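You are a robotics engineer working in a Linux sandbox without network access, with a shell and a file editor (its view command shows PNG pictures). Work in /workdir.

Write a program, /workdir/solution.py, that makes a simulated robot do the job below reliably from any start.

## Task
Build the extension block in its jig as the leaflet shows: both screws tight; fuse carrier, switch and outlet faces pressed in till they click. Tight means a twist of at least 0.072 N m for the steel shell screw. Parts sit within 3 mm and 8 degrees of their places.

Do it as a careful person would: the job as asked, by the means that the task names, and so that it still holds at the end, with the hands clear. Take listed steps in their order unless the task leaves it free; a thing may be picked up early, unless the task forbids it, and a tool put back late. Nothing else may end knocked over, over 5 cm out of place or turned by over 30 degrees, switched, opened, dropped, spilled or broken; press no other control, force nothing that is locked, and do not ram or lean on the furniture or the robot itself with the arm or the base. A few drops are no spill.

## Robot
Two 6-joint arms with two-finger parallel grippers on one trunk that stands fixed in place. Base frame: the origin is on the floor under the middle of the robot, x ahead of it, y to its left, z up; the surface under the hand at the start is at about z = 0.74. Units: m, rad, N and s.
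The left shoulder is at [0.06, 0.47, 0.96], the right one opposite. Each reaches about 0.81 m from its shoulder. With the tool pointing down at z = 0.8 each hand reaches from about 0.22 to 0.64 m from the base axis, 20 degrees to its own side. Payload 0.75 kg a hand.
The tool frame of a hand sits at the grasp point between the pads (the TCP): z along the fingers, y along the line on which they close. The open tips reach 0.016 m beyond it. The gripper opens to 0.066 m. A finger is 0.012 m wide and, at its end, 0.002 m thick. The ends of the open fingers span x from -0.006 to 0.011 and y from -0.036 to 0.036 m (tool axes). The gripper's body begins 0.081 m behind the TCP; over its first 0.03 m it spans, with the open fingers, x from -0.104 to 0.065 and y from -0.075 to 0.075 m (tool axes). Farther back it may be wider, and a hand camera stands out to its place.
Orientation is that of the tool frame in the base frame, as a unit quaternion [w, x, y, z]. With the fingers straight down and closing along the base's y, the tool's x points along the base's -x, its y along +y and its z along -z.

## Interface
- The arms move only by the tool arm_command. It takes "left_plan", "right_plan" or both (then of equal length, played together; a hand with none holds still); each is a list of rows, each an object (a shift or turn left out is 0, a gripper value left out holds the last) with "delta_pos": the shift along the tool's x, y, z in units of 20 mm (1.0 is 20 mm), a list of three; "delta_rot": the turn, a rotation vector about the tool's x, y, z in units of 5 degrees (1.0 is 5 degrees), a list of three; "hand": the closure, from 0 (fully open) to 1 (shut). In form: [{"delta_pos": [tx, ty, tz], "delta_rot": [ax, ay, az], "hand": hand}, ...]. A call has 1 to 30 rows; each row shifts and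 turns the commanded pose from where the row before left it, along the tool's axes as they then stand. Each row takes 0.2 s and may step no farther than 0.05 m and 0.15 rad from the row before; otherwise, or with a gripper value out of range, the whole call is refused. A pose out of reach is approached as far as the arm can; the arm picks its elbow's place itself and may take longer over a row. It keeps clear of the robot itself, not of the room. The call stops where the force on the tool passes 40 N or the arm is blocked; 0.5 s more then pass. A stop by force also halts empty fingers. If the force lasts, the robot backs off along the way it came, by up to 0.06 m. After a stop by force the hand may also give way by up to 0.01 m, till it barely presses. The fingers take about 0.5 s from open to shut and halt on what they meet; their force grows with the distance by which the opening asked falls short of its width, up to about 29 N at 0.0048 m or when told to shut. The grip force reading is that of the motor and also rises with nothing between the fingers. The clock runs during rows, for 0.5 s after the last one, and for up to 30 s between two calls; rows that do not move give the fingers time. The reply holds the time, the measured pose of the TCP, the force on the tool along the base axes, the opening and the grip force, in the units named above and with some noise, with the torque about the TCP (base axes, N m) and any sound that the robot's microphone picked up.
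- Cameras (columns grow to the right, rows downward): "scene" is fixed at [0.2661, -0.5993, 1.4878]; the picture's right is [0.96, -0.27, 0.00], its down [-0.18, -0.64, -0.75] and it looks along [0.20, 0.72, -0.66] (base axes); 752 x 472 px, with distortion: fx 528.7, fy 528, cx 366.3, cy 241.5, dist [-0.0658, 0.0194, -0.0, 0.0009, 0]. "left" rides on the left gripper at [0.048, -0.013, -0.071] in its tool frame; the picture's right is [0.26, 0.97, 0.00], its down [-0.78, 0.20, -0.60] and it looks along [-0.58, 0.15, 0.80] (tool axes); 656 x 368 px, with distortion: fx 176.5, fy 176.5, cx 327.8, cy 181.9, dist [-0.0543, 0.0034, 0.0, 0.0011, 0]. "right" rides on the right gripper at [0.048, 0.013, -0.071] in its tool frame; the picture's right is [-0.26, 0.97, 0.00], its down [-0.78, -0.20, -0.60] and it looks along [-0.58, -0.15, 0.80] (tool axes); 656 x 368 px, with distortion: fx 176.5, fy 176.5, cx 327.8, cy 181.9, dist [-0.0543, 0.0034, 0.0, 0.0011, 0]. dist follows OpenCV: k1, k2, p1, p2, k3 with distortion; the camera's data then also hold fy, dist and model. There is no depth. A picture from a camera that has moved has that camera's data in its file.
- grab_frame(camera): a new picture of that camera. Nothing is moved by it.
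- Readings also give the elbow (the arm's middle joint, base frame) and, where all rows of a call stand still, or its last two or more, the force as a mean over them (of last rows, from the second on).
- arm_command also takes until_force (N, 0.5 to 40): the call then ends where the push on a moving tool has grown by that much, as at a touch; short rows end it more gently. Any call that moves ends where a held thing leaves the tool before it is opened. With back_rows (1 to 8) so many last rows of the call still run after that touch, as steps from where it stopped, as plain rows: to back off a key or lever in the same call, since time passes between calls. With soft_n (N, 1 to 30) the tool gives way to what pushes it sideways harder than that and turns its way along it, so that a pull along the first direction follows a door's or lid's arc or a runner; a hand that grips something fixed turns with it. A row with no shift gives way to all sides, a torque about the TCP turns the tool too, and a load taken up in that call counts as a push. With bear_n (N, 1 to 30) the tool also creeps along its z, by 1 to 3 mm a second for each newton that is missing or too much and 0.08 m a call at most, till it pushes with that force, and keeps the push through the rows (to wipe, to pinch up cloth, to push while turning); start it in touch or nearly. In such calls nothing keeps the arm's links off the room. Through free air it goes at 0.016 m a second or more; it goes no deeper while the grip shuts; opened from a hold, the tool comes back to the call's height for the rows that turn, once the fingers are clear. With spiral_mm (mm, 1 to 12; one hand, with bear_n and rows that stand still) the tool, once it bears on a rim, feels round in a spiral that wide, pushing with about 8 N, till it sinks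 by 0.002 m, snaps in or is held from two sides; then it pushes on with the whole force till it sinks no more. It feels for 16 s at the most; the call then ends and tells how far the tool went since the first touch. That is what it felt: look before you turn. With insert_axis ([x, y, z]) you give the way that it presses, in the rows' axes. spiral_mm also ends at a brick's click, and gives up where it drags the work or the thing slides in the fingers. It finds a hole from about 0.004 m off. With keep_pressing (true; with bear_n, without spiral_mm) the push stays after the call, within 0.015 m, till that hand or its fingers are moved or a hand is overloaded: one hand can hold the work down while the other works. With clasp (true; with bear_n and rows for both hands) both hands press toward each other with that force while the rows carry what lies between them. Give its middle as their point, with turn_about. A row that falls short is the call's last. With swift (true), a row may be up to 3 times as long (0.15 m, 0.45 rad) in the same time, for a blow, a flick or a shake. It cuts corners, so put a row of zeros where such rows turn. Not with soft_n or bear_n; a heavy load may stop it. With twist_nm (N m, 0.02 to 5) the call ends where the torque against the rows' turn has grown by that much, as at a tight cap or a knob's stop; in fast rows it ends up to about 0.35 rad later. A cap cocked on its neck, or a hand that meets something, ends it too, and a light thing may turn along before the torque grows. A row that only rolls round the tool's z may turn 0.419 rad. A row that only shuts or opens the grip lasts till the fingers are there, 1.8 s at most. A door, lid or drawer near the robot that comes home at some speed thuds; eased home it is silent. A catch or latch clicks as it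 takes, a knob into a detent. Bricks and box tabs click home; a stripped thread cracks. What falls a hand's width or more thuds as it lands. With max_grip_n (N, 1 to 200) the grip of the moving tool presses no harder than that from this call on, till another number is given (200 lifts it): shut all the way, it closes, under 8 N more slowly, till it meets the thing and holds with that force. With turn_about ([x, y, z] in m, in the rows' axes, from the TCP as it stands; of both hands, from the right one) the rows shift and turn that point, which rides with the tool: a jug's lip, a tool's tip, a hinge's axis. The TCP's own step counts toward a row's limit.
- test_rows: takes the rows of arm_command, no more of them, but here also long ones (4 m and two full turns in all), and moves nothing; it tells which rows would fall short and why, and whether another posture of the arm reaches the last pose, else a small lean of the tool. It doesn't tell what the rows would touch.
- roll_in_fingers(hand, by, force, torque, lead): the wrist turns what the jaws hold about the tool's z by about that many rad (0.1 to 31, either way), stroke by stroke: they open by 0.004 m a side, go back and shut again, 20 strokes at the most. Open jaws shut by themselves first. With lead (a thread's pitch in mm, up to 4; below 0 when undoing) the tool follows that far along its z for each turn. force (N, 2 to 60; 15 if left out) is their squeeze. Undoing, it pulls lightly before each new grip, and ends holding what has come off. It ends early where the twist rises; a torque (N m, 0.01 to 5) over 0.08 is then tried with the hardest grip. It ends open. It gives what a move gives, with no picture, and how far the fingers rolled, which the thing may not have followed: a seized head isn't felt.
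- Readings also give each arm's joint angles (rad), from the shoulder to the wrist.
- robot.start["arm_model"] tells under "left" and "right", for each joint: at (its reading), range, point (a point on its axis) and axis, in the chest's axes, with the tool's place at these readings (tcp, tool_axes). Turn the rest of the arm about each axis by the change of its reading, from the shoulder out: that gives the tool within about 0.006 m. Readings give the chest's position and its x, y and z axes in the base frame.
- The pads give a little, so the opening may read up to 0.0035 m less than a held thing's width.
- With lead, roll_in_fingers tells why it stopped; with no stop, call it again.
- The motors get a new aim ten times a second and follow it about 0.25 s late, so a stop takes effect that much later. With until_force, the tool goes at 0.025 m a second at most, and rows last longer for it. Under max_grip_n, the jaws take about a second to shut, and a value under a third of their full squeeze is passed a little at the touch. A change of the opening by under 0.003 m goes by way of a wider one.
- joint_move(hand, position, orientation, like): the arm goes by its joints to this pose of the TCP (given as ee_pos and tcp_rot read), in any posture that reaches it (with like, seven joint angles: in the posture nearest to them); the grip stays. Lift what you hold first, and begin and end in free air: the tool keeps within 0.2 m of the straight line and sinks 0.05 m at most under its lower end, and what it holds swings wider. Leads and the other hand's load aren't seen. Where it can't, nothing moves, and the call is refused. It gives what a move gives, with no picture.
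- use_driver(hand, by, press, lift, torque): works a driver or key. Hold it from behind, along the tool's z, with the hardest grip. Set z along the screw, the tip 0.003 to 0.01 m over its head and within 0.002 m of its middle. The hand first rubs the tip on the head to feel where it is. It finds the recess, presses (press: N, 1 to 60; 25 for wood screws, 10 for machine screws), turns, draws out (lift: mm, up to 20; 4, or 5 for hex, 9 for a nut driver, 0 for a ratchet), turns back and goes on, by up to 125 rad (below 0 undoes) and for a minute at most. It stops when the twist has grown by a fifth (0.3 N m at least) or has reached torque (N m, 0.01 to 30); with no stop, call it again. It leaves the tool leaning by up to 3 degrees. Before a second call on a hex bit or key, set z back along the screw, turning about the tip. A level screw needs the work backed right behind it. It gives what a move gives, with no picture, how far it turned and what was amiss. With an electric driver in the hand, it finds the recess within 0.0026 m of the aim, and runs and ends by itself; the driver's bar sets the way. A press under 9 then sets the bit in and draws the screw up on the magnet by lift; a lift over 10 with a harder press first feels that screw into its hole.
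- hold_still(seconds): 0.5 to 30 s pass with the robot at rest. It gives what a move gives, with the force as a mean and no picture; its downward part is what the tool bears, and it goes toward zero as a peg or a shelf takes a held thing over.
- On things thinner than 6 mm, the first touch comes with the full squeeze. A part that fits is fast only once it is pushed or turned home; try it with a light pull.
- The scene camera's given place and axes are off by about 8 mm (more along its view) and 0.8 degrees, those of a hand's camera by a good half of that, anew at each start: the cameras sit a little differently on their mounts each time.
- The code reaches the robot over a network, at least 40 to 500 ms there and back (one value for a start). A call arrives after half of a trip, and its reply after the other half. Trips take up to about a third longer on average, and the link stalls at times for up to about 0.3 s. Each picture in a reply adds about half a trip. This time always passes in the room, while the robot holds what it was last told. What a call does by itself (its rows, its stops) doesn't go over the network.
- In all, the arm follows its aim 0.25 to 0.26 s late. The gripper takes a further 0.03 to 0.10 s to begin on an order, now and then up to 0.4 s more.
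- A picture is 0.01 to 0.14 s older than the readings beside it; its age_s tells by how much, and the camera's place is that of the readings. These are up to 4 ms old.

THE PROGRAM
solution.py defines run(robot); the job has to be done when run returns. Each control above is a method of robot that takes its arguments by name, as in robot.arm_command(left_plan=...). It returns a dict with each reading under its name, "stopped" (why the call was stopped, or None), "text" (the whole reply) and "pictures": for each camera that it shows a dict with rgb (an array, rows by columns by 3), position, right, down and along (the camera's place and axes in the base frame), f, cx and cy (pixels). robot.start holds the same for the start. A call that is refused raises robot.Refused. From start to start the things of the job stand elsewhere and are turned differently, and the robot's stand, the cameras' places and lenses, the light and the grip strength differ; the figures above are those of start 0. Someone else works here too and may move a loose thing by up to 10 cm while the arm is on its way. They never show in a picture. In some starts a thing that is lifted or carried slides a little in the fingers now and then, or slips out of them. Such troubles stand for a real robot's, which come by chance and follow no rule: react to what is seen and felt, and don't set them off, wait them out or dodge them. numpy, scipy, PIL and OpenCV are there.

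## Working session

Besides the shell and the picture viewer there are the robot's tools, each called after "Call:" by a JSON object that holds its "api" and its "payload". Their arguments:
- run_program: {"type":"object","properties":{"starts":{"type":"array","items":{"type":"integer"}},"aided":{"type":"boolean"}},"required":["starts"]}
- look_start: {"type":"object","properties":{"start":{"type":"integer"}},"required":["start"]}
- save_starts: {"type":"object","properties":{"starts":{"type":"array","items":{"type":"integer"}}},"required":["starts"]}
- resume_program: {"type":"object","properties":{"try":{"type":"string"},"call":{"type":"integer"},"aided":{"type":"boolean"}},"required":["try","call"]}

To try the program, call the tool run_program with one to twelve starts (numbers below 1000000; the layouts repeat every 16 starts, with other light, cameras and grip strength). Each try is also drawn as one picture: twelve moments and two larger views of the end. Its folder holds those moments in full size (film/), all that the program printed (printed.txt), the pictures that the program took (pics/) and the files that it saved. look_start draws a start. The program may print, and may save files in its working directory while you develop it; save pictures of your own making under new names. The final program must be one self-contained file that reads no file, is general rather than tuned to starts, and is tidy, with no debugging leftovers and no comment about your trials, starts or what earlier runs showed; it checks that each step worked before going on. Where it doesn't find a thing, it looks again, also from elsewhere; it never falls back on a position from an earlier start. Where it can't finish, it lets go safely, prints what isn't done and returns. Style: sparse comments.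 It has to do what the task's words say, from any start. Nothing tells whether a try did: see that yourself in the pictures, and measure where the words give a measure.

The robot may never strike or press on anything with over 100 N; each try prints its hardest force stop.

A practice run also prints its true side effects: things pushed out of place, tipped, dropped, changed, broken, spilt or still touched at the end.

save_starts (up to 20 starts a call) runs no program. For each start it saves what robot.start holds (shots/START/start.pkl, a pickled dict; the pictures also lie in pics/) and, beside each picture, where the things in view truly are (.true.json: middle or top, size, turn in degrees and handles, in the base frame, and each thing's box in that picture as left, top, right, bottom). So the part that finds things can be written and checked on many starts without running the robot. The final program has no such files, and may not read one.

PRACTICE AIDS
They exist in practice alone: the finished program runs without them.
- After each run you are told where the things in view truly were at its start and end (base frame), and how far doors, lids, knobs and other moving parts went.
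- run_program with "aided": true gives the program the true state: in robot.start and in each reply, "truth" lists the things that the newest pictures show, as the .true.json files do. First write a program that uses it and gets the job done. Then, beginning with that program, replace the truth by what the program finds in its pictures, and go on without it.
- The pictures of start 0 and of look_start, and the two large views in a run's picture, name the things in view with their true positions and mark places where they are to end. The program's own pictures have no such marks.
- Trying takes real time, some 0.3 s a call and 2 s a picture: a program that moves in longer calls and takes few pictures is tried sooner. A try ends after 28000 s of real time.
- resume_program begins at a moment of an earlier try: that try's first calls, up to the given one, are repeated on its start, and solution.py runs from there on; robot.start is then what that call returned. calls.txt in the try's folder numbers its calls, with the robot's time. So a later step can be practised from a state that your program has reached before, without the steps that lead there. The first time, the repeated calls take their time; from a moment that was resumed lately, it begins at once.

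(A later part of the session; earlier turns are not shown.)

```bash
cd /workdir; cat src/80_assembly.py
```

```text
# ---------------------------------------------------------------- putting the parts in

UP = np.array([0, 0, 1, 0])
RUN_UP = np.array([0, 0, .005, .008, 0, .015])
TOUCH = .004
SEARCHES, SCREW_SEARCHES = ((10, 1, 1), (14, 1.5, -1), (18, 2, 1)), ((6, 1.7, 1), (6, 2.6, 1))
TIPS = np.array([.0028, 0, .016])
PRESSES = {SWITCH: (4, 6, 8, 11, 14, 18), FUSE: (4, 6, 8, 11, 14, 18), FACE: (3, 6, 9)}


class Fitting:
    """A held part at its seat. A place is x, y, z and yaw of its foot, from the middle of the seat's rim."""

    def __init__(self, arm, home):
        self.arm, self.part, self.kind = arm, arm.part, arm.part.kind
        self.rim = shifted(home, Z * self.kind.depth)
        self.miss, self.tried = np.zeros(4), []
        above = self.rim @ at(z=12) @ self.part.grip
        for _ in range(3):
            if abs(inverse(arm.side, above)[0] - arm.q[0]) > .0025:
                arm.settle()
                arm.move(above, step=.002)
        arm.settle()
        self.axes = (inv(self.rim) @ arm.T)[:2, :2]
        self.sides = np.sign(self.joints(-UP * TOUCH) - self.joints(UP * .005))

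    def place(self, read=None):
        T = forward(self.arm.side, inverse(self.arm.side, self.arm.read_pose if read is None else read) + self.arm.offset)
        return gap(np.eye(4), inv(self.rim) @ T @ inv(self.part.grip))[[0, 1, 2, 5]]

    def tool(self, place):
        place = place - self.miss
        return self.rim @ pose(rot(Z * place[3]), place[:3]) @ self.part.grip

    def joints(self, place):
        return inverse(self.arm.side, self.arm.without_waist(self.tool(place)))

    def peck(self, place, learn=(.7, .7, 0, .7)):
        """Lifts the part and lets it down again, each joint coming from the same side, so that the miss repeats."""
        arm = self.arm
        top = forward(arm.side, arm.goal)
        top[2, 3] = max(top[2, 3] + .005, self.tool(UP * .004)[2, 3])
        up = arm.line(top, step=.0051, fine=True)
        down = [self.joints(place + UP * height) for height in np.linspace(.009, 0, 5)]
        if arm.play(up + up[-1:] + [down[0] - self.sides * RUN_UP] * 2 + down):
            raise Trouble(f'the {self.kind.name} ran into something')
        landed = self.place()
        self.miss += np.clip(landed - place, [-.004] * 3 + [-.03], [.004] * 3 + [.03]) * learn
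        note('   peck', f4(place), '->', f4(landed), 'miss', f4(self.miss), self.arm.q[0] * 1e3, tz(self))  #D
        return landed

    def snapped(self):
        return self.arm.clicked and self.kind in PRESSES

    def land(self, side):
        """Learns how the pecks miss, and lets the part down beside its seat until it stands."""
        aside = self.kind.aside * [1, side, 0, 0]
        if self.kind is SCREW:
            aside[:2] = aside[0] * unit(self.axes[:, 0])
        self.miss = np.zeros(4)
        for height in .011, .009:
            self.peck(aside + UP * height, learn=(.75, .75, .5, .75))
        for _ in range(4):
            if norm((self.peck(aside + UP * .002) - aside)[:2]) < .0014 or self.snapped():
                break
        if not self.arm.feel_down(.008 + self.kind.depth):
            raise Trouble(f'the {self.kind.name} found no rim')
        if self.kind.long:
            self.arm.stay(2, force=-3 * Z)
        note('   landed', f4(self.place()), tz(self))  #D

    def edge_in(self):
        """A strip is led in by its ribs, but one end stays on a stop; it is edged along until that end drops."""
        arm = self.arm
        entry = here = self.place()
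        for step in range(1, 7):
            if here[2] < max(-.0052, min(entry[2] - .0022, -.0042)) or abs(here[1]) > .0028:
                break
            aside = entry[1] if here[2] < -.0015 else .0009 * (-1) ** step
            spot = np.array([entry[0] - .0013 * step, aside, here[2], entry[3]])
            arm.move(self.tool(spot + UP * .002), self.tool(spot), step=.0015, fine=True)
            arm.move(self.tool(spot - UP * .002), step=.001, force=-3.5 * Z, fine=True)
            here = self.place()
            note('   edge', f4(here), tz(self))  #D
        return here[2] < max(-.0045, min(entry[2] - .0022, -.002)) and abs(here[1]) < .003

    def possible_seats(self, doubt):
        return RANDOM.standard_t(5, (700, 2)) * doubt * (.0007, .0004) @ self.axes.T

    def foot_odds(self, view, seats):
        """For each possible seat, how clearly the picture shows a screw's foot where it would then have to be."""
        feet = apply(self.rim, np.c_[self.place()[:2] - seats, np.zeros(len(seats))])[:, None]
        eye = view.T[:3, 3] - self.rim[:3, 3]
        arc = np.array([level(np.arctan2(eye[1], eye[0]) + angle) for angle in np.linspace(-1.1, 1.1, 9)])
        inner, outer = (sample(view.channel('log'), view.project(feet + arc * radius)) for radius in (.0013, .0029))
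        contrast = np.maximum(outer - inner, 0)
        return np.exp(5 * (contrast / (contrast + .08)).mean(1))

    def seek(self, pecks, seats, odds):
        """Pecks wherever the seat is likeliest, given the misses so far; a peck slides a little outward on the rim."""
        out = (level(self.arm.q[0]) @ self.rim[:3, :3])[:2]
        reach = np.array([out / .55, out[::-1] * [-1, 1] / .32]).T / MM

        def cover(spots):
            return np.exp(-.5 * norm((seats - spots[..., None, :]) @ reach) ** 2)

        covers, touch, dips = cover(seats), TOUCH - .001 * (self.kind is SCREW), int(self.kind is SCREW)
        note('  seats', (odds @ seats / odds.sum() * 1e3).round(1), 'at', f4(self.place()), tz(self))  #D
        for read in self.tried:
            odds *= 1 - .5 * cover(self.place(read)[:2] - out * .0005)
        for k in range(pecks):
            spot = seats[np.argmax(covers @ odds)] + out * .0005
            landed = self.peck(np.r_[spot, -touch, RANDOM.normal() * .002 * (k > 1)])
            if (landed[2] < -.0012 or self.snapped()) and self.sink():
                return True
            dips += landed[2] < -.0012
            if landed[2] > .0015 or dips > 1:
                return False
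            odds *= 1 - .85 * cover(landed[:2] - out * .0005)
            self.tried.append(self.arm.read_pose)

    def sink(self):
        """Lets a part that has found its seat slide down; where it hangs, it is eased up and tried a little aside."""
        arm, way = self.arm, self.kind.depth - self.kind.catch
        entry, last, hangs = self.place(), 0, 0
        while True:
            here = self.place()
            astray = norm((here - entry)[:2]) > .004 or hangs > 8
            if astray or self.snapped() or here[2] < -max(.75 * way, way - .0012):
                return self.snapped() or not astray
            if self.kind is SCREW and hangs > 1 and not -.0065 < here[2] < -.0026:
                return here[2] < -.0065
            if here[2] < last - .001:
                arm.move(self.tool(here - UP * TOUCH), step=.002, fine=True)
            else:
                hangs += 1
                aside = np.r_[level(2.4 * hangs)[:2] * .0012, 0, RANDOM.normal() * .012 * self.kind.long]
                spot = entry + aside + UP * (here[2] - entry[2])
                arm.move(self.tool(spot + UP * .0015), self.tool(spot - UP * .003), step=.0015, fine=True)
            last = min(here[2], last)
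            note('   sink', hangs, f4(self.place()), tz(self))  #D

    def press(self):
        """Pushes harder and harder, until it clicks."""
        arm, start = self.arm, self.arm.T
        for force in PRESSES.get(self.kind, (2, 4) if self.kind.long else (1, 3)):
            if not arm.clicked:
                arm.relax()
                arm.move(shifted(start, Z * (arm.T[2, 3] - start[2, 3] - .002)), step=.001, force=-Z * force, fine=True)
                note('   press', force, f4(self.place()), tz(self), arm.clicked)  #D


class Assembly(Board):
    def fetch(self, part, seat):
        """Picks the part up for its seat; one that lies badly for that is first set down handier."""
        if part.missing:
            self.find(part)
        plan = self.plan_seating(part, seat)
        if part.grip is not None and plan.cost < np.inf:
            return plan
        for _ in range(3):
            note('plan', part.kind.name, plan.cost)  #D
            if plan.cost < {SCREW: 5, STRIP: np.inf}.get(part.kind, 2.5):
                break
            rest = self.plan_rest(part, [seat])
            if rest.cost == np.inf:
                break
            now, part.T = part.T, self.jig @ rest.goal
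            after, part.T = self.plan_seating(part, seat), now
            note('  rest', rest.cost, after.cost)  #D
            if plan.cost < after.cost + 1.5 + .3 * rest.cost + 2 * (part.kind is SCREW) and plan.cost < np.inf:
                break
            self.shift(rest)
            plan = self.plan_seating(part, seat)
        self.pick(plan)
        return plan

    def dropped_in(self, fitting, view):
        """Whether the landed part has met its seat already; if not, it is now known to stand on the rim."""
        arm, kind, here, rim = fitting.arm, fitting.kind, fitting.place(), fitting.rim[2, 3]
        if fitting.snapped() or kind is SCREW and here[2] < -.003:
            return True
        if kind is SCREW:
            arm.holds_at(shifted(view.tool @ inv(arm.part.grip), -here[2] * Z))
            return False
        found = on_rim = self.see_held(arm, view, rim)
        if here[2] < (-.0014 if kind.long else -.0025) and norm(here[:2]) < .004:
            sunk = self.see_held(arm, view, rim + np.clip(here[2], -kind.depth, kind.catch - kind.depth))
            if norm(gap(fitting.rim, sunk.T)[:2]) < .0025:
                found = best_of([on_rim, sunk])
        arm.holds_at(found.T)
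        return found is not on_rim

    def put_in(self, part, seat):
        """Takes a part to its seat and lets it slide in, down to the floor or the catch."""
        plan = self.fetch(part, seat)
        arm, kind = plan.arm, part.kind
        self.carry(arm, plan.goal, kind.depth + .014)
        checkpoint(self, 'carried')  #D
        fitting, arm.clicked = Fitting(arm, self.jig @ plan.goal), False
        for pecks, doubt, side in SCREW_SEARCHES if kind is SCREW else SEARCHES:
            fitting.land(side)
            self.check_hold(arm)
            if kind is STRIP:
                if fitting.edge_in():
                    return fitting
                fitting.peck(UP * .011, learn=0)
                arm.holds_at(self.see_held(arm, self.look(arm, True)).T)
                continue
            view = self.look(arm, True, True)
            if self.dropped_in(fitting, view):
                if fitting.sink():
                    return fitting
                continue
            if part.T[2, 2] < np.cos(9 * DEG):
                break
            seats = fitting.possible_seats(doubt)
            if fitting.seek(pecks, seats, fitting.foot_odds(view, seats) if kind is SCREW else np.ones(len(seats))):
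                return fitting
            if kind is SCREW and fitting.place()[2] < -.001:
                break
        raise Trouble(f'the {kind.name} does not go in')

    def press_top(self, part):
        """Presses on a part in its seat with the shut fingertips; tells whether it clicked."""
        top, obstacles = apply(part.T, part.kind.high * Z), self.obstacles(part)
        poses = [pose(R, top - R @ TIPS) for yaw in range(0, 360, 15) for pitch in (0, 10, 20, 30)
                 for R in [downward(yaw * DEG, pitch * DEG)]]
        options = sorted(((awkwardness(arm.side, T) + .1 * norm(inverse(arm.side, T) - arm.q), arm, T)
                          for arm in self.arms.values() for T in poses), key=lambda option: option[0])
        _, arm, T = min(options[:20], key=lambda option: option[0] + self.crowding(
            option[1], shifted(option[2], .006 * Z), 0, obstacles, (0,))[0])
        self.go(arm, arm.raised(inverse(arm.side, T), T[2, 3] + .03), 0, .012)
        self.take_bearings(arm, True)
        arm.clicked = False
        self.lower(arm, shifted(T, .005 * Z))
        for force in 4, 7, 10, 14, 18:
            if not arm.clicked:
                arm.move(T, step=.001, force=-Z * force, fine=True)
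                note('  top', force, (gap(T, arm.T)[:3] * 1e3).round(1), DEV.robot.rel(part), arm.clicked)  #D
        self.rise(arm, .03)
        return arm.clicked

    def press_again(self):
        """Each part that is in has clicked once more than it has popped; if the count is short, one is loose."""
        parts = [part for part in self.parts if part.kind in PRESSES and part.seat is not None]
        for part in parts:
            if sum(arm.clicks for arm in self.arms.values()) < len(parts):
                with contextlib.suppress(Trouble):
                    self.press_top(part)

    def seat_pose(self, kind, seat):
        return self.jig @ shifted(seat, Z * kind.catch * (kind is SCREW))

    def in_seat(self, kind, T, seat):
        """A picture hardly tells how deep a screw stands in its hole."""
        steps = [gap(self.seat_pose(kind, seat) @ twin, T) for twin in kind.twins]
        if kind is SCREW:
            return norm(steps[0][:2]) < .004 and abs(T[2, 2]) > .95
        return any(norm(step[:3]) < .003 and norm(step[3:]) < 16 * DEG for step in steps)

    def looks_seated(self, part, view):
        """Whether the picture, or failing that a closer search, shows the part in its seat."""
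        kind, T = part.kind, part.T
        found = self.weigh(kind, T, True, [view], (1, 1, 1, .5, .5, 1))
        note('DONE', kind.name, DEV.robot.rel(part), found.worth, found.score, found.colour, (gap(T, found.T) * 1e3).round(1))  #D
        picture(view, [(kind.shape, found.T)], 'done')  #D
        if found.worth > kind.sure - .2 or kind is SCREW and found.colour > .36:
            return True
        found = self.examine(part, part.centre, True)[0]
        return bool(found) and self.in_seat(kind, found.T, part.seat)

    def fit_part(self, part, seat):
        fitting = self.put_in(part, seat)
        arm, kind = fitting.arm, part.kind
        note('IN', kind.name, f4(fitting.place()), tz(fitting))  #D
        fitting.press()
        if kind in (SWITCH, FUSE) and not arm.clicked:
            raise Trouble(f'the {kind.name} does not click')
        self.let_go(arm, push=2.5 * (kind in PRESSES))
        self.rise(arm, .03)
        part.T, part.seat = self.seat_pose(kind, seat), seat
        seated = arm.clicked or self.press_top(part) if kind in PRESSES else self.looks_seated(part, self.look(arm, True))
        note('SEATED', kind.name, DEV.robot.rel(part), seated)  #D
        if not seated:
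            raise Lost(f'the {kind.name} is not in its seat')

    def install(self, kind, seat):
        tried = []
        for attempt in range(8):
            part = min((part for part in self.parts if part.kind is kind and part.seat is None),
                       key=lambda part: min(self.plan_seating(part, seat).cost, 6) + 3 * tried.count(part) + 9 * part.missing
                       + norm(part.centre - (self.jig @ seat)[:3, 3]) - 99 * (part.grip is not None))
            tried.append(part)
            try:
                self.fit_part(part, seat)
                checkpoint(self, kind.name)  #D
                return
            except Trouble as trouble:
                part.seat = None
                if kind is STRIP and any(arm.part and arm.holds() for arm in self.arms.values()):
                    note('TROUBLE', trouble)  #D
                    self.rise(next(arm for arm in self.arms.values() if arm.part), .03)
                    continue
                self.recover(part, trouble)
                if kind is SCREW and not part.missing and self.in_seat(kind, part.T, seat):
                    part.T, part.seat = self.seat_pose(kind, seat), seat
                    return
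                if attempt in (2, 5):
                    self.review(self.parts)
        raise Trouble(f'the {kind.name} could not be put in')
```

```bash
cd /workdir; cat src/87_driver.py; awk -F'[][ ]' '$2>=770 && $2<=1060' runs/031_start39/log.txt | cut -c1-190
```

```text
# ---------------------------------------------------------------- the last turn, with the screwdriver

BIT = Dark(lathe((.7, 0), (2.2, 2.5), (2.7, 8), (2.7, 13), sides=16))
SHAFT = Shape([lathe((2.9, 13), (2.9, 60), sides=16)])
HEAD = Dark(lathe((4.5, -3.2), (4.5, -1.4), (3, 0), sides=16))
POST = Shape([box(0, 0, 32.7, 32.7, -58, 0)], marks=outline(0, 0, 7.5, 7.5, 0))
ROLL, STAND_DEPTH, HANDLE_WIDTHS = 2.6, .054, (.03, .034)
FINAL_TWIST, MOST_FRICTION = .22, .15  # N m; the wrist's reading needs a wide margin over the 0.072 asked for

# Only the right hand reaches the stand. From behind it reaches the right screw, from the side the left one too.
END_HOLD = Record(grip=pose(downward(0), .165 * Z), at_stand=1.5 * np.pi, at_screw=np.pi + ROLL)
SIDE_HOLD = Record(grip=pose(downward(0, -90 * DEG), .146 * Z), at_stand=70 * DEG, at_screw=33 * DEG)
TOP_GRIP = pose(downward(0), .187 * Z)


def bearing(point, origin):
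    return np.arctan2(point[1] - origin[1], point[0] - origin[0])


def aimed(T, tip, point):
    """The pose nearest to T that has its origin at the tip and its z axis through the point."""
    return pose(rot(np.cross(T[:3, 2], unit(point - tip))) @ T[:3, :3], tip)


class Driving(Screwing):
    def __init__(self, robot):
        super().__init__(robot)
        self.left, self.right = self.arms['left'], self.arms['right']
        self.driver, self.hold = Part(DRIVER, None), END_HOLD

    def obstacles(self, without=None, sunk=0):
        obstacles, T = super().obstacles(without, sunk), self.right.T
        if not self.right.has(DRIVER):
            return obstacles
        return Obstacles(obstacles.blocks + driver(self.held_pose(), 0, 0)[:2]
                         + [block(T, (-28, 14), (-36, 36), (-84, 0)), block(T, (-104, 60), (-70, 70), (-300, -76))])

    def check_driver(self):
        if not self.right.holds(.012):
            raise Lost('the screwdriver has slipped out of the fingers')

    def held_pose(self):
        return self.right.T @ inv(self.driver.grip)

    def tip_is_at(self, tip):
        self.driver.grip = inv(aimed(self.held_pose(), tip, self.right.T[:3, 3])) @ self.right.T

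    def standing(self, tip, swing):
        """The driver's pose, swung out of the right arm's plane and leaning as far as the reach asks."""
        for lean in np.arange(0, 4.5, .5) * DEG:
            T = pose(rot(Z * bearing(tip, SHOULDER['right'])) @ rot(-Y * lean) @ rot(Z * swing), tip)
            if inverse('right', shifted(T, .012 * Z) @ self.hold.grip)[2] > .66:
                break
        return T

    def close_in(self, arm, start, T):
        """Brings the open fingers around the driver's handle and shuts them."""
        self.travel(arm, inverse(arm.side, start), OPEN, .015)
        self.take_bearings(arm)
        for share in .4, .8, 1:
            arm.trim()
            arm.move(nudged(start, gap(start, T) * share), step=.005)
        arm.settle()
        arm.shut(*HANDLE_WIDTHS)
        note('driver', arm.side, arm.width * 1e3, (gap(T, arm.T) * 1e3).round(1), DEV.robot.drv())  #D
        if not arm.holds():
            arm.stay(4, opening=OPEN)
            arm.move(start, step=.006)
            raise Trouble('the fingers did not get around the screwdriver')

    def take_driver(self, hold):
        self.hold = hold
        T = self.standing((self.jig @ DRIVER.seats[0])[:3, 3], hold.at_stand) @ hold.grip
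        self.park(self.right)
        self.close_in(self.right, T @ at(z=-70), T)
        self.driver.grip, self.right.part = hold.grip, self.driver
        self.right.move(shifted(self.right.T, Z * (STAND_DEPTH + .02)), step=.006)

    def bring_driver(self, T):
        """Takes the driver up, across and down to a little above the pose."""
        arm, grip = self.right, self.driver.grip
        self.check_driver()
        self.park(arm)
        arm.settle()
        path = arm.line(self.held_pose() @ at(z=10) @ grip, step=.003, fine=True)
        up, over = (arm.raised(q, self.jig[2, 3] + .08 + grip[2, 3]) for q in (path[-1], inverse(arm.side, T @ grip)))
        if arm.play([*path, *arm.sweep(path[-1], up, .008), up, *arm.sweep(up, over, .02)]):
            raise Trouble('the arm was stopped on its way')
        arm.reset()
        arm.move(T @ at(z=18) @ grip, step=.005)
        self.look(arm)
        arm.trim()
        arm.move(T @ at(z=10) @ grip, step=.003)
        self.check_driver()

    def lookout(self, spot, side):
        """The nearest free place on that side from which the left camera has a low view of the spot and the bit."""
        arm, obstacles = self.left, self.obstacles()
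        view, points = arm.view(), spot + fill((-12, 12), (-12, 12), (-4, 36), 50) * MM
        for distance in np.linspace(.09, .26, 4000):
            R = random_attitude()
            eye = spot + distance * unit(level(side + RANDOM.normal() * .08) + Z * RANDOM.uniform(.55, .85))
            T = pose(R, eye - R @ arm.mount[:3, 3])
            q, view.T = inverse(arm.side, T), T @ arm.mount
            if (unit(spot - eye) @ view.T[:3, 2] > .65 and comfortable(q) and view.sees(points).all()
                    and obstacles.arm_clearance(arm.side, q, hand_points(OPEN)) > .02):
                return q
        raise Trouble('no place to look from')

    def watch(self, mark, spot):
        """A picture from the left hand, set right by the mark that stands at the spot."""
        view, T = self.look(self.left), pose(self.jig[:3, :3], spot)
        shifts = lattice((4, 4, 0), .5) * (1 + (mark is POST))
        T = shifted(T, shifts[np.argmax(edge_match(mark, T, [view], shifts, .9) - (norm(shifts) / shifts.max() / 4) ** 2)])
        found = fit([mark], T, [view], (1, 1, .1, .01, .01, .01), (2, 1.5))
        view.T = shifted(view.T, spot - found.T[:3, 3])
        note('  watch', found.score, ((found.T[:3, 3] - spot) * 1e3).round(1), 'from', ((view.T[:3, 3] - spot) * 1e3).round())  #D
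        return view

    def find_bit(self, mark, spot):
        """Looks at the bit over a mark from three sides and takes note of how the driver sits in the right hand."""
        views = []
        for side in bearing(SHOULDER['left'], spot) + np.array([1, 0, -1]) * (30 if mark is POST else 45) * DEG:
            with contextlib.suppress(Trouble):
                self.travel(self.left, self.lookout(spot, side), OPEN, .017)
                views.append(self.watch(mark, spot))
        if len(views) < 2:
            raise Trouble('the bit cannot be looked at')
        T = self.held_pose()
        for reach in (24, 24, 6), (3, 3, 2):
            shifts = lattice(reach, max(reach[0] / 16, .3))
            match = sum(edge_match(shape, T, views, shifts, 1.) for shape in (BIT, SHAFT)) - (norm(shifts) / .06) ** 2
            found = fit([BIT, SHAFT], shifted(T, shifts[match.argmax()]), views, (1, 1, 1, .5, .5, .01), (2, 1.5))
            T = aimed(T, found.T[:3, 3], self.right.T[:3, 3])
        note(' tip', found.score, ((T[:3, 3] - spot) * 1e3).round(1), 'local', (apply(inv(self.right.T), T[:3, 3]) * 1e3).round(1), DEV.robot.drv())  #D
        [picture(view, [(mark, pose(self.jig[:3, :3], spot)), (BIT, found.T), (SHAFT, found.T)], 'bit') for view in views]  #D
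        if found.score < .15:
            raise Trouble('the bit was not found')
        self.tip_is_at(T[:3, 3])

    def set_bit(self, T, depth):
        """Lets the bit down by so much, from a hover right above the pose; returns how deep it has gone."""
        fitting = Fitting(self.right, T)
        fitting.peck(UP * .006, learn=(.75, .75, .4, 0))
        for k in range(9):
            if norm(fitting.peck(UP * .003, learn=(.5, .5, .3, 0))[:2]) < .0007 + .0001 * k:
                break
        self.right.move(fitting.tool(-UP * depth), step=.0015, fine=True)
        note('set', f4(fitting.place()), DEV.robot.drv())  #D
        self.check_driver()
        return -fitting.place()[2]

    def twist(self, arm, T):
        """Presses on the driver and rolls it, step by step; tells whether the wrist has felt the final twist."""
        grip, twists = inv(T) @ arm.T, []
        for angle in np.arange(.15, 2 * ROLL, .15):
            stopped = arm.move(T @ at(z=-1, yaw=-angle) @ grip, force=-4 * Z, fine=True)
            twists.append(arm.reply[arm.side + '_torque'][2])
            astray = stopped or norm(gap(T, arm.T @ inv(grip))[:3] * [1, 1, 2]) > .01
            tight = twists[-1] - min(np.median(twists), MOST_FRICTION) > FINAL_TWIST
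            note('  twist', round(angle / DEG), twists[-1], 'lag', round((inverse(arm.side, arm.aim) - inverse(arm.side, arm.read_pose))[5] * 1e3), ((inv(T) @ arm.T @ inv(grip))[:3, 3] * 1e3).round(1), arm.width * 1e3, DEV.robot.true(SCREW, T)['yaw'], DEV.robot.drv())  #D
            if tight or astray:
                break
        arm.move(T @ at(z=-1, yaw=.08 - angle) @ grip, fine=True)
        return tight and not astray

    def twist_with_left(self, head):
        """The left hand takes the driver's top and turns it, while the right one's fingers stand guard."""
        left, right = self.left, self.right
        right.relax()
        right.stay(1)
        T = aimed(pose(rot(Z * (bearing(head, SHOULDER['left']) + np.pi + ROLL))), head - .0015 * Z, right.T[:3, 3])
        start = min((T @ TOP_GRIP @ at(x, 0, -8) for x in (-45, 45)), key=lambda U: norm(U[:3, 3] - SHOULDER['left']))
        self.close_in(left, start, T @ TOP_GRIP)
        right.stay(3, opening=right.width + .012)
        self.driver.grip, left.part = inv(T) @ left.T, self.driver
        tight = self.twist(left, T)
        tip = (left.T @ inv(self.driver.grip))[:3, 3]
        right.shut(*HANDLE_WIDTHS)
        self.driver.grip, left.part = self.hold.grip, None
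        self.tip_is_at(tip)
        left.relax()
        left.stay(4, opening=OPEN)
        return tight

    def into_stand(self):
        """Lets the driver down into the stand's hole; tells whether it stands on the hole's floor."""
        arm = self.right
        T = self.standing(apply(self.jig @ DRIVER.seats[0], STAND_DEPTH * Z), self.hold.at_stand)
        self.bring_driver(T)
        self.find_bit(POST, T[:3, 3])
        if self.set_bit(T, .005) > .0025:
            for depth in 12, 49:
                arm.move(T @ at(z=-depth) @ self.driver.grip, step=.004)
                note('  down', (gap(T, self.held_pose()) * 1e3).round(1), DEV.robot.drv())  #D
                if gap(self.held_pose(), T)[2] < .6 * depth * MM:
                    return False
            return arm.feel_down(.014)

    def return_driver(self):
        arm = self.right
        for _ in range(10):
            with contextlib.suppress(Trouble):
                if self.into_stand():
                    break
        else:
            print('The screwdriver is not back in its stand.')
        note('returned', DEV.robot.drv())  #D
        self.let_go(arm, OPEN)
        arm.move(arm.T @ at(z=-70), step=.008)
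        note('returned', DEV.robot.drv())  #D

    def drive(self, head):
        """Sets the bit into the head and turns it; tells whether the screw is tight."""
        T = self.standing(head, self.hold.at_screw)
        self.bring_driver(T)
        self.find_bit(HEAD, head)
        self.set_bit(T, .003)
        if self.hold is SIDE_HOLD:
            tight = self.twist_with_left(head)
        else:
            tight = self.twist(self.right, aimed(self.held_pose(), head - .0015 * Z, self.right.T[:3, 3]))
        if tight:
            self.tip_is_at(head - .003 * Z)
        return tight

    def tighten(self, seat):
        """Gives a screw that is finger-tight its last turn; tells whether that worked."""
        tight = False
        for _ in range(5):
            try:
                if not self.right.has(DRIVER):
                    self.take_driver(END_HOLD if seat[0, 3] > 0 else SIDE_HOLD)
                tight = self.drive(apply(self.jig @ seat, (.016 + HEAD_HEIGHT) * Z))
            except Lost:
                note('TROUBLE', traceback.format_exc())  #D
                break
            except Trouble:
                note('TROUBLE', traceback.format_exc())  #D
                continue
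            if tight:
                break
        note('DRIVEN', tight)  #D
        if self.right.has(DRIVER):
            self.return_driver()
        return tight
[773 1452s c60]    look 0.69 169 [ 2.4  1.1 -1.3 -5.6  3.6 -9.6]
[775 1454s c60]    lower [-0.9 -0.9 -0.6]
[776 1455s c60]    lower [ 1.2 -1.  -0.6]
[777 1456s c60]    lower [0.3 1.1 2. ]
[783 1461s c60]    felt [-4.4 -1.2 -2.  -1.5 -0.1 -0. ]
[783 1461s c60] TROUBLE the fingers did not get around the screw
[785 1463s c60]    look 0.63 237 [-1.3  0.1  1.7  6.9  0.4  4.9]
[785 1463s c60] DONE screw true [79. -1. 29.] yaw 191 tilt 0 z [19, 39] 0.83 0.31 0.5 [-0.8 -0.1 -0.4  0.1 -0.5 -0.1]
[789 1466s c60]    look 0.67 164 [  2.3   1.   -1.4  -5.1   3.  -10. ]
[791 1468s c60]    lower [-1.  -1.7 -2.8]
[792 1469s c60]    lower [-0.3 -0.9  1.1]
[793 1470s c60]    lower [0.3 0.9 1.3]
[799 1475s c60]    felt [-3.3 -1.1 -2.  -1.7 -0.4 -0.1]
[799 1475s c60] TROUBLE the fingers did not get around the screw
[801 1477s c60]    look 0.52 233 [ 0.3  0.4 -0.5 -2.5  1.1 -0.3]
[801 1477s c60] DONE screw true [79. -1. 29.] yaw 191 tilt 0 z [19, 39] 0.84 0.32 0.5 [-0.3 -0.2 -0.1  0.2 -1.   0.2]
[805 1480s c60]    look 0.67 166 [ 2.   1.1 -1.4 -5.2  2.7 -9.5]
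[807 1482s c60]    lower [0.5 0.7 0.5]
[808 1483s c60]    lower [-0.7  0.1 -0.5]
[809 1485s c60]    lower [ 0.4 -0.6 -0.5]
[815 1490s c60]    felt [-1.7 -1.9 -1.7 -1.5 -0.1 -0. ]
[815 1490s c60] TROUBLE the fingers did not get around the screw
[817 1492s c61]    look 0.59 211 [-0.1 -0.2 -0.2  0.4  0.   1.2]
[817 1492s c61] DONE screw true [79. -0. 29.] yaw 192 tilt 0 z [19, 39] 0.85 0.3 0.55 [-0.3 -0.1 -0.1 -0.1 -0.7  0. ]
[821 1494s c61]    look 0.64 170 [ 2.1  0.6  0.1  0.2  8.8 -6.2]
[823 1496s c61]    lower [ 0.4 -0.9  0.7]
[824 1498s c61]    lower [-0.1 -0.3 -0. ]
[825 1499s c61]    lower [-0.5 -0.2 -0.5]
[830 1503s c61]    felt [-2.  -2.2 -1.  -0.1 -0. ]
[830 1503s c61] straddle [-0.5 -0.2 -1.9]
[831 1506s c61]    regrip [-0.6  0.4  0.1]
[833 1510s c61]   turn w 7.9 tq 0.09 [ 1.6 -0.6  0.9] true [79. -1. 28.] yaw -14 tilt 0 z [18, 38]
[835 1516s c61]    regrip [-0.3 -1.  -1.4]
[836 1517s c61]    regrip [0.  0.2 0.5]
[838 1522s c61]   turn w 7.9 tq 0.06 [ 1.1 -0.   1.1] true [79. -1. 28.] yaw 140 tilt 0 z [18, 38]
[840 1527s c61]    regrip [0.  0.2 0.3]
[842 1532s c61]   turn w 8.1 tq 0.09 [ 1.2 -0.3  1.3] true [79. -1. 27.] yaw -67 tilt 0 z [17, 37]
[844 1537s c61]    regrip [0.5 0.9 0.1]
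[846 1541s c61]   turn w 7.7 tq 0.11 [ 1.1 -0.3  0.8] true [79. -1. 27.] yaw 87 tilt 0 z [17, 37]
[848 1546s c61]    regrip [-0.2 -0.  -0.3]
[850 1551s c61]   turn w 7.7 tq 0.1 [ 0.7 -0.7  0.4] true [79. -0. 26.] yaw 241 tilt 0 z [16, 37]
[852 1556s c61]    regrip [-0.4 -0.7  0.7]
[854 1561s c61]   turn w 8.0 tq 0.07 [ 0.9 -0.7  1. ] true [79. -0. 26.] yaw 35 tilt 0 z [16, 36]
[856 1566s c61]    regrip [-0.3  0.2 -0.5]
[858 1570s c61]   turn w 7.7 tq 0.08 [ 0.8 -0.8  0.3] true [79. -0. 26.] yaw 189 tilt 0 z [16, 36]
[860 1576s c61]    regrip [-0.2 -0.3  0.4]
[862 1580s c61]   turn w 7.9 tq 0.13 [ 0.7 -0.7  1.1] true [79. -0. 25.] yaw -17 tilt 0 z [15, 35]
[864 1585s c61]    regrip [-0.9 -0.3 -0.3]
[866 1590s c61]   turn w 7.8 tq 0.12 [ 1.1 -0.9  0.4] true [79. -0. 25.] yaw 137 tilt 0 z [15, 35]
[868 1595s c61]    regrip [ 0.8 -0.5  0.3]
[870 1600s c61]   turn w 7.5 tq 0.11 [-0.   0.4  1.1] true [79. -0. 24.] yaw -69 tilt 0 z [14, 34]
[872 1604s c61]    regrip [-0.9  0.7  0.1]
[874 1609s c61]   turn w 7.1 tq 0.17 [ 0.7 -1.1  1.1] true [79. -0. 24.] yaw 169 tilt 0 z [14, 34]
[882 1621s c61]    felt [-0.7 -2.3 -0.1 -0. ]
[882 1621s c61]   head 3.61 True
[885 1627s c61]    regrip [1.9 0.6 0.4]
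[887 1632s c61]   turn w 7.4 tq 0.14 [0.  0.7 1. ] true [79. -0. 24.] yaw 166 tilt 0 z [14, 34]
[889 1637s c61]    regrip [-1.2  1.5 -0. ]
[891 1642s c61]   turn w 7.3 tq 0.12 [ 1.2 -1.   1.2] true [79. -0. 24.] yaw 165 tilt 0 z [14, 34]
[892 1643s c61] TIGHT true [79. -0. 24.] yaw 165 tilt 0 z [14, 34]
[893 1645s c61] CHECKPOINT rolled
[898 1655s c61]    look 0.62 365 [ 0.1  0.7  0.8  3.8 -1.1  1.2]
[902 1662s c61] driver right 28.6 [ 0.5  0.4 -0.9  1.9 -1.9  4. ] drv [238. -99.] z3 t3
[907 1672s c61]    look 0.62 554 [ 0.   0.6 -0.3 -3.2 -0.9 -0.3]
[910 1678s c62]    look 0.56 431 [ 0.9  3.8  0.5 -4.2  1.1  7.1]
[910 1678s c62]   watch 0.58 [-0.6  1.9  0. ] from [-93.  29.  79.]
[913 1691s c62]    look 0.59 413 [ 1.3  3.4  1.4 -7.1  9.5 -1.5]
[913 1691s c62]   watch 0.6 [-0.5  0.2  0. ] from [-61.  94.  83.]
[915 1694s c62]    look 0.52 359 [ 0.5  0.1  0.5 -2.1 10.5  2.6]
[915 1694s c62]   watch 0.41 [2.1 2.6 0. ] from [ 15. 101.  64.]
[915 1694s c63]  tip 0.44 [ 4.7  2.4 17.4] local [  4.9  -0.1 164.2] drv [75.  4.] z29 t5
[917 1699s c63]    peck [0.0, 0.0, 6.0, 0.0] -> [4.9, -2.0, 17.1, -0.1] miss [3.0, -1.5, 1.6, 0.0] 819.65 drv [76.  5.] z29 t4
[918 1701s c63]    peck [0.0, 0.0, 3.0, 0.0] -> [4.5, -1.1, 17.3, -0.2] miss [5.0, -2.1, 2.8, 0.0] 813.94 drv [77.  4.] z29 t5
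[919 1704s c63]    peck [0.0, 0.0, 3.0, 0.0] -> [3.9, -1.3, 16.9, -0.1] miss [7.0, -2.7, 4.0, 0.0] 814.14 drv [78.  3.] z29 t5
[920 1706s c63]    peck [0.0, 0.0, 3.0, 0.0] -> [2.0, -0.7, 17.1, -0.2] miss [7.9, -3.1, 5.2, 0.0] 812.89 drv [79.  3.] z29 t5
[921 1708s c63]    peck [0.0, 0.0, 3.0, 0.0] -> [2.8, 0.3, 17.0, -0.2] miss [9.3, -2.9, 6.4, 0.0] 812.57 drv [78.  3.] z29 t5
[922 1711s c63]    peck [0.0, 0.0, 3.0, 0.0] -> [1.7, 0.6, 16.9, -0.5] miss [10.2, -2.6, 7.6, 0.0] 811.9 drv [78.  2.] z29 t5
[923 1713s c63]    peck [0.0, 0.0, 3.0, 0.0] -> [1.8, 1.3, 16.8, -0.2] miss [11.1, -2.0, 8.8, 0.0] 812.74 drv [78.  2.] z29 t5
[924 1716s c63]    peck [0.0, 0.0, 3.0, 0.0] -> [-0.5, 1.1, 16.6, -0.2] miss [10.9, -1.4, 10.0, 0.0] 813.84 drv [78.  1.] z29 t5
[925 1717s c63] set [4.0, 2.8, 16.9, -0.2] drv [78.  2.] z29 t5
[926 1719s c63]   twist 9 0.1 lag 4 [ 0.6 -0.4  0.1] 28.9 75.0 drv [78.  2.] z29 t5
[927 1720s c63]   twist 17 0.1 lag 7 [ 1.1 -0.3  0.1] 28.7 75.0 drv [78.  3.] z29 t5
[928 1721s c63]   twist 26 0.1 lag 2 [ 1.1 -0.3  0.2] 28.6 75.0 drv [79.  4.] z29 t5
[929 1722s c63]   twist 34 0.08 lag 5 [ 1.5 -0.2  0.2] 28.6 75.0 drv [79.  4.] z29 t5
[930 1723s c63]   twist 43 0.06 lag 4 [1.3 0.1 0.2] 28.6 75.0 drv [79.  5.] z29 t5
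[931 1724s c63]   twist 52 0.13 lag 1 [2.  0.1 0.2] 28.6 75.0 drv [80.  5.] z29 t5
[932 1725s c63]   twist 60 0.12 lag 6 [ 1.9 -0.1  0.2] 28.6 75.0 drv [81.  6.] z29 t5
[933 1726s c63]   twist 69 0.07 lag 8 [2.2 0.2 0.4] 28.6 75.0 drv [81.  6.] z29 t5
[934 1727s c63]   twist 77 0.1 lag 2 [ 2.5 -0.9  0.2] 28.6 75.0 drv [83.  6.] z29 t5
[935 1728s c63]   twist 86 0.12 lag 1 [ 1.  -2.2  0.4] 28.6 75.0 drv [84.  6.] z29 t4
[936 1729s c63]   twist 95 0.11 lag 4 [-0.5 -2.4  0.2] 28.6 75.0 drv [85.  5.] z30 t4
[937 1730s c63]   twist 103 0.1 lag 2 [ 0.1 -2.5  0.3] 28.6 75.0 drv [86.  5.] z30 t4
[938 1731s c63]   twist 112 0.09 lag 1 [ 0.9 -2.7  0.1] 28.6 75.0 drv [87.  5.] z30 t3
[939 1732s c63]   twist 120 0.12 lag 4 [ 1.5 -2.7  0.1] 28.6 75.0 drv [87.  5.] z30 t3
[940 1733s c63]   twist 129 0.08 lag 1 [ 2.1 -2.7  0.2] 28.6 75.0 drv [88.  5.] z30 t3
[941 1734s c63]   twist 138 0.13 lag 0 [ 2.5 -3.2  0.1] 28.6 75.0 drv [88.  5.] z30 t3
[942 1735s c63]   twist 146 0.12 lag 3 [ 2.9 -3.   0.1] 28.6 75.0 drv [89.  4.] z29 t3
[943 1736s c63]   twist 155 0.11 lag 2 [ 3.1 -3.9  0.2] 28.6 75.0 drv [89.  4.] z29 t2
[944 1737s c63]   twist 163 0.11 lag 10 [ 3.3 -4.3  0.1] 28.6 75.0 drv [90.  4.] z29 t2
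[945 1738s c63]   twist 172 0.11 lag 3 [ 4.2 -5.1 -0.1] 28.6 75.0 drv [90.  3.] z29 t3
[946 1739s c63]   twist 180 0.16 lag 6 [ 4.  -5.7 -0.1] 28.6 75.0 drv [90.  3.] z29 t3
[947 1740s c63]   twist 189 0.13 lag 8 [ 4.2 -5.9  0.1] 28.6 75.0 drv [90.  2.] z29 t3
[948 1741s c63]   twist 198 0.08 lag 6 [ 3.7 -6.5  0. ] 28.6 75.0 drv [91.  1.] z29 t3
[949 1742s c63]   twist 206 0.13 lag 1 [ 3.5 -6.7 -0. ] 28.6 75.0 drv [91.  1.] z29 t3
[950 1743s c63]   twist 215 0.15 lag 8 [ 2.7 -7.6 -0.1] 28.6 75.0 drv [91. -0.] z29 t3
[951 1744s c63]   twist 223 0.13 lag 4 [ 2.1 -8.6 -0.1] 28.6 75.0 drv [91. -1.] z29 t4
[952 1745s c63]   twist 232 0.12 lag 7 [ 0.1 -6.5  0. ] 28.6 75.0 drv [90. -3.] z29 t4
[953 1746s c63]   twist 241 0.11 lag 5 [-0.5 -6.2 -0. ] 28.5 75.0 drv [89. -3.] z29 t4
[954 1747s c63]   twist 249 0.11 lag 5 [-0.8 -5.8 -0.1] 28.5 75.0 drv [89. -4.] z29 t5
[955 1748s c63]   twist 258 0.1 lag 8 [-1.1 -5.5 -0.2] 28.5 75.0 drv [88. -5.] z29 t5
[956 1749s c63]   twist 266 0.11 lag 7 [-1.5 -4.7 -0.1] 28.5 75.0 drv [87. -5.] z29 t5
[957 1750s c63]   twist 275 0.08 lag 1 [-2.  -4.9 -0.1] 28.5 75.0 drv [86. -6.] z29 t5
[958 1751s c63]   twist 284 0.1 lag 2 [-2.2 -4.4 -0.1] 28.6 75.0 drv [86. -6.] z29 t5
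[959 1752s c63]   twist 292 0.09 lag 7 [-2.5 -3.8 -0.1] 28.6 75.0 drv [85. -7.] z29 t5
[966 1772s c63]    look 0.62 567 [-0.4  0.2  0.3 -0.7 -1.3 -0. ]
[970 1782s c64]    look 0.58 303 [-0.5  3.4  1.3 -9.8 -1.8  2.1]
[970 1782s c64]   watch 0.56 [ 0.2  0.3 -0. ] from [-107.   37.   77.]
[972 1787s c64]    look 0.73 365 [ 0.2  3.7  1.  -8.3  4.8 -2.3]
[972 1787s c64]   watch 0.46 [0.2 0.5 0. ] from [-48. 101.  66.]
[974 1790s c65]    look 0.73 381 [ 0.4  3.3  0.6 -5.8  6.2 -2.3]
[974 1790s c65]   watch 0.62 [-0.4 -0.1  0. ] from [ 19. 124.  69.]
[974 1790s c65]  tip 0.47 [-11.2   0.1  14.4] local [ -5.4  -3.4 166.7] drv [77. -3.] z29 t4
[978 1797s c65]    peck [0.0, 0.0, 6.0, 0.0] -> [4.7, 0.4, 14.0, -0.3] miss [3.0, 0.3, 1.6, 0.0] 848.36 drv [77. -1.] z29 t1
[979 1800s c65]    peck [0.0, 0.0, 3.0, 0.0] -> [1.4, 1.9, 13.8, -0.3] miss [3.7, 1.2, 2.8, 0.0] 850.02 drv [78. -5.] z29 t2
[980 1802s c65]    peck [0.0, 0.0, 3.0, 0.0] -> [3.6, 0.6, 13.7, 0.0] miss [5.5, 1.5, 4.0, 0.0] 850.36 drv [80. -6.] z29 t1
[981 1804s c65]    peck [0.0, 0.0, 3.0, 0.0] -> [3.2, -1.1, 13.2, -0.2] miss [7.2, 0.9, 5.2, 0.0] 848.1 drv [83. -9.] z28 t0
[982 1807s c65]    peck [0.0, 0.0, 3.0, 0.0] -> [2.5, -1.9, 11.6, -0.4] miss [8.4, -0.0, 6.4, 0.0] 846.5 drv [ 85. -12.] z27 t-1
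[983 1809s c65]    peck [0.0, 0.0, 3.0, 0.0] -> [-7.0, -2.5, -3.8, -0.4] miss [6.4, -1.3, 5.2, 0.0] 846.48 drv [ 87. -19.] z12 t-2
[984 1812s c65]    peck [0.0, 0.0, 3.0, 0.0] -> [-4.1, -1.8, -0.8, -0.2] miss [4.4, -2.1, 4.1, 0.0] 846.53 drv [ 85. -17.] z15 t-2
[985 1814s c65]    peck [0.0, 0.0, 3.0, 0.0] -> [-4.0, -1.1, -1.4, -0.3] miss [2.4, -2.7, 2.9, 0.0] 846.73 drv [ 85. -16.] z14 t-2
[986 1816s c65]    peck [0.0, 0.0, 3.0, 0.0] -> [-0.6, -0.6, 0.8, -0.4] miss [2.1, -3.0, 2.2, 0.0] 846.93 drv [ 83. -14.] z17 t-2
[987 1818s c65] set [-1.5, -0.3, -3.7, -0.4] drv [ 83. -14.] z12 t-2
[988 1819s c65]   twist 9 0.08 lag 4 [-3.3 -5.6 -6.8] 28.5 76.0 drv [ 85. -16.] z5 t-3
[994 1832s c65]    look 0.64 547 [-0.2  0.3 -0.2 -0.9 -0.8 -0.3]
[997 1838s c66]    look 0.58 480 [-0.4  2.1  0.1 -4.  -5.8  0.5]
[997 1838s c66]   watch 0.69 [-0.3  0.4  0. ] from [-106.   31.   85.]
[1000 1851s c66]    look 0.69 324 [ -0.2   3.6   1.1 -10.9   3.8  -1.7]
[1000 1851s c66]   watch 0.6 [0.4 0.4 0. ] from [-63.  86.  60.]
[1002 1856s c66]    look 0.77 350 [ 0.   3.3  0.8 -6.5  5.6 -1.4]
[1002 1856s c66]   watch 0.77 [-0.4 -0.2  0. ] from [ 16. 124.  66.]
[1002 1856s c67]  tip 0.21 [ -4.2 -19.3   4.9] local [-14.1  13.4 170.6] drv [ 85. -13.] z26 t-2
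[1006 1863s c67]    peck [0.0, 0.0, 6.0, 0.0] -> [-1.4, 0.3, 5.4, 0.1] miss [-1.0, 0.2, -0.3, 0.0] 819.98 drv [ 74. -12.] z26 t4
[1007 1866s c67]    peck [0.0, 0.0, 3.0, 0.0] -> [3.8, -0.6, 6.0, -0.1] miss [0.8, -0.1, 0.7, 0.0] 817.88 drv [74. -9.] z27 t4
[1008 1868s c67]    peck [0.0, 0.0, 3.0, 0.0] -> [-1.3, -0.6, 1.7, 0.1] miss [0.2, -0.4, 0.3, 0.0] 818.42 drv [ 75. -13.] z22 t4
[1009 1871s c67]    peck [0.0, 0.0, 3.0, 0.0] -> [-0.3, -3.3, 1.1, -0.1] miss [0.1, -2.0, -0.3, 0.0] 818.02 drv [ 77. -12.] z22 t4
[1010 1873s c67]    peck [0.0, 0.0, 3.0, 0.0] -> [-1.1, 1.0, 1.6, 0.1] miss [-0.5, -1.5, -0.7, 0.0] 817.83 drv [ 74. -13.] z23 t4
[1011 1875s c67]    peck [0.0, 0.0, 3.0, 0.0] -> [0.7, -0.1, 3.9, 0.0] miss [-0.1, -1.6, -0.5, 0.0] 819.19 drv [ 74. -12.] z25 t4
[1012 1877s c67] set [-0.5, -0.2, -2.7, 0.1] drv [ 74. -13.] z18 t4
[1013 1878s c67]   twist 9 0.05 lag 7 [-2.7 -4.3 -4.3] 28.5 76.0 drv [ 77. -12.] z14 t4
[1019 1890s c67]    look 0.64 535 [-0.6  0.3  0.1  0.4 -2.5 -0.9]
[1023 1902s c68]    look 0.6 275 [ -0.6   3.4   1.2 -12.3   0.6   0.1]
[1023 1902s c68]   watch 0.64 [0.4 0.5 0. ] from [-107.   27.   77.]
[1025 1905s c68]    look 0.71 309 [ 0.2  3.8  1.  -9.6  4.3 -2.1]
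[1025 1905s c68]   watch 0.58 [0.1 0.6 0. ] from [-65.  80.  72.]
[1027 1910s c68]    look 0.71 371 [ 0.1  2.5  0.2 -6.9  8.6  0.2]
[1027 1910s c68]   watch 0.7 [-0.3  0.   0. ] from [ 27. 109.  81.]
[1027 1910s c69]  tip 0.29 [-5.4 -7.5 13.9] local [-22.2  17.6 166.9] drv [ 77. -11.] z32 t4
[1028 1914s c69]    peck [0.0, 0.0, 6.0, 0.0] -> [4.1, -1.2, 8.5, 0.0] miss [3.0, -0.9, 1.0, 0.0] 814.67 drv [72. -7.] z27 t6
[1029 1916s c69]    peck [0.0, 0.0, 3.0, 0.0] -> [-3.8, 0.6, -0.4, 0.0] miss [1.1, -0.6, -0.0, 0.0] 817.4 drv [ 73. -13.] z18 t6
[1030 1918s c69]    peck [0.0, 0.0, 3.0, 0.0] -> [-3.2, -0.2, 0.9, 0.0] miss [-0.5, -0.7, -0.6, 0.0] 819.79 drv [ 73. -13.] z19 t6
[1031 1921s c69]    peck [0.0, 0.0, 3.0, 0.0] -> [-2.6, 1.7, 1.3, 0.1] miss [-1.8, 0.2, -1.2, 0.0] 820.38 drv [ 71. -13.] z20 t6
[1032 1923s c69]    peck [0.0, 0.0, 3.0, 0.0] -> [6.3, 0.3, 7.8, 0.0] miss [0.2, 0.3, 0.0, 0.0] 815.89 drv [71. -8.] z26 t6
[1033 1926s c69]    peck [0.0, 0.0, 3.0, 0.0] -> [1.3, -1.0, 0.9, -0.1] miss [0.9, -0.2, -0.6, 0.0] 816.41 drv [ 73. -12.] z20 t6
[1034 1928s c69]    peck [0.0, 0.0, 3.0, 0.0] -> [-0.5, -1.0, 1.4, -0.1] miss [0.6, -0.7, -1.1, 0.0] 816.2 drv [ 74. -13.] z20 t6
[1035 1930s c69] set [-1.0, -1.0, -5.6, -0.1] drv [ 74. -13.] z13 t6
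[1036 1931s c69]   twist 9 0.04 lag 8 [ -4.8  -5.5 -11.7] 28.6 76.0 drv [ 76. -13.] z-1 t5
[1042 1943s c69]    look 0.62 508 [-0.6 -0.2  0.1 -0.2 -2.2 -0.4]
[1046 1954s c70]    look 0.59 276 [ -0.    3.    0.9 -11.1   0.8   1.7]
[1046 1954s c70]   watch 0.55 [ 0.4  0.3 -0. ] from [-116.   53.   69.]
[1048 1957s c70]    look 0.68 340 [  0.1   3.7   0.9 -11.2   4.1  -1.8]
[1048 1957s c70]   watch 0.64 [0.3 0.3 0. ] from [-59.  98.  82.]
[1051 1970s c71]    look 0.71 272 [-0.3  4.   0.4 -7.3  7.   0.6]
[1051 1970s c71]   watch 0.66 [-0.1  0.7  0. ] from [ 32. 114.  73.]
[1051 1970s c72]  tip 0.24 [  2.1 -11.1   9.2] local [-22.9  28.7 164.2] drv [ 73. -12.] z19 t6
[1053 1974s c72]    peck [0.0, 0.0, 6.0, 0.0] -> [0.3, 0.4, 4.1, -0.1] miss [0.2, 0.3, -0.8, 0.0] 797.14 drv [ 65. -13.] z20 t10
[1054 1977s c72]    peck [0.0, 0.0, 3.0, 0.0] -> [0.7, -1.2, 1.6, -0.2] miss [0.6, -0.3, -1.2, 0.0] 797.13 drv [ 66. -12.] z18 t10
[1055 1979s c72]    peck [0.0, 0.0, 3.0, 0.0] -> [0.0, -0.5, 2.2, -0.2] miss [0.6, -0.5, -1.4, 0.0] 797.02 drv [ 66. -13.] z18 t10
[1056 1981s c72] set [0.3, -0.2, -3.4, -0.2] drv [ 66. -13.] z13 t10
[1057 1982s c72]   twist 9 0.07 lag 1 [-3.8 -3.9 -6.8] 28.6 76.0 drv [ 68. -12.] z6 t9
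[1058 1983s c72] DRIVEN False
```

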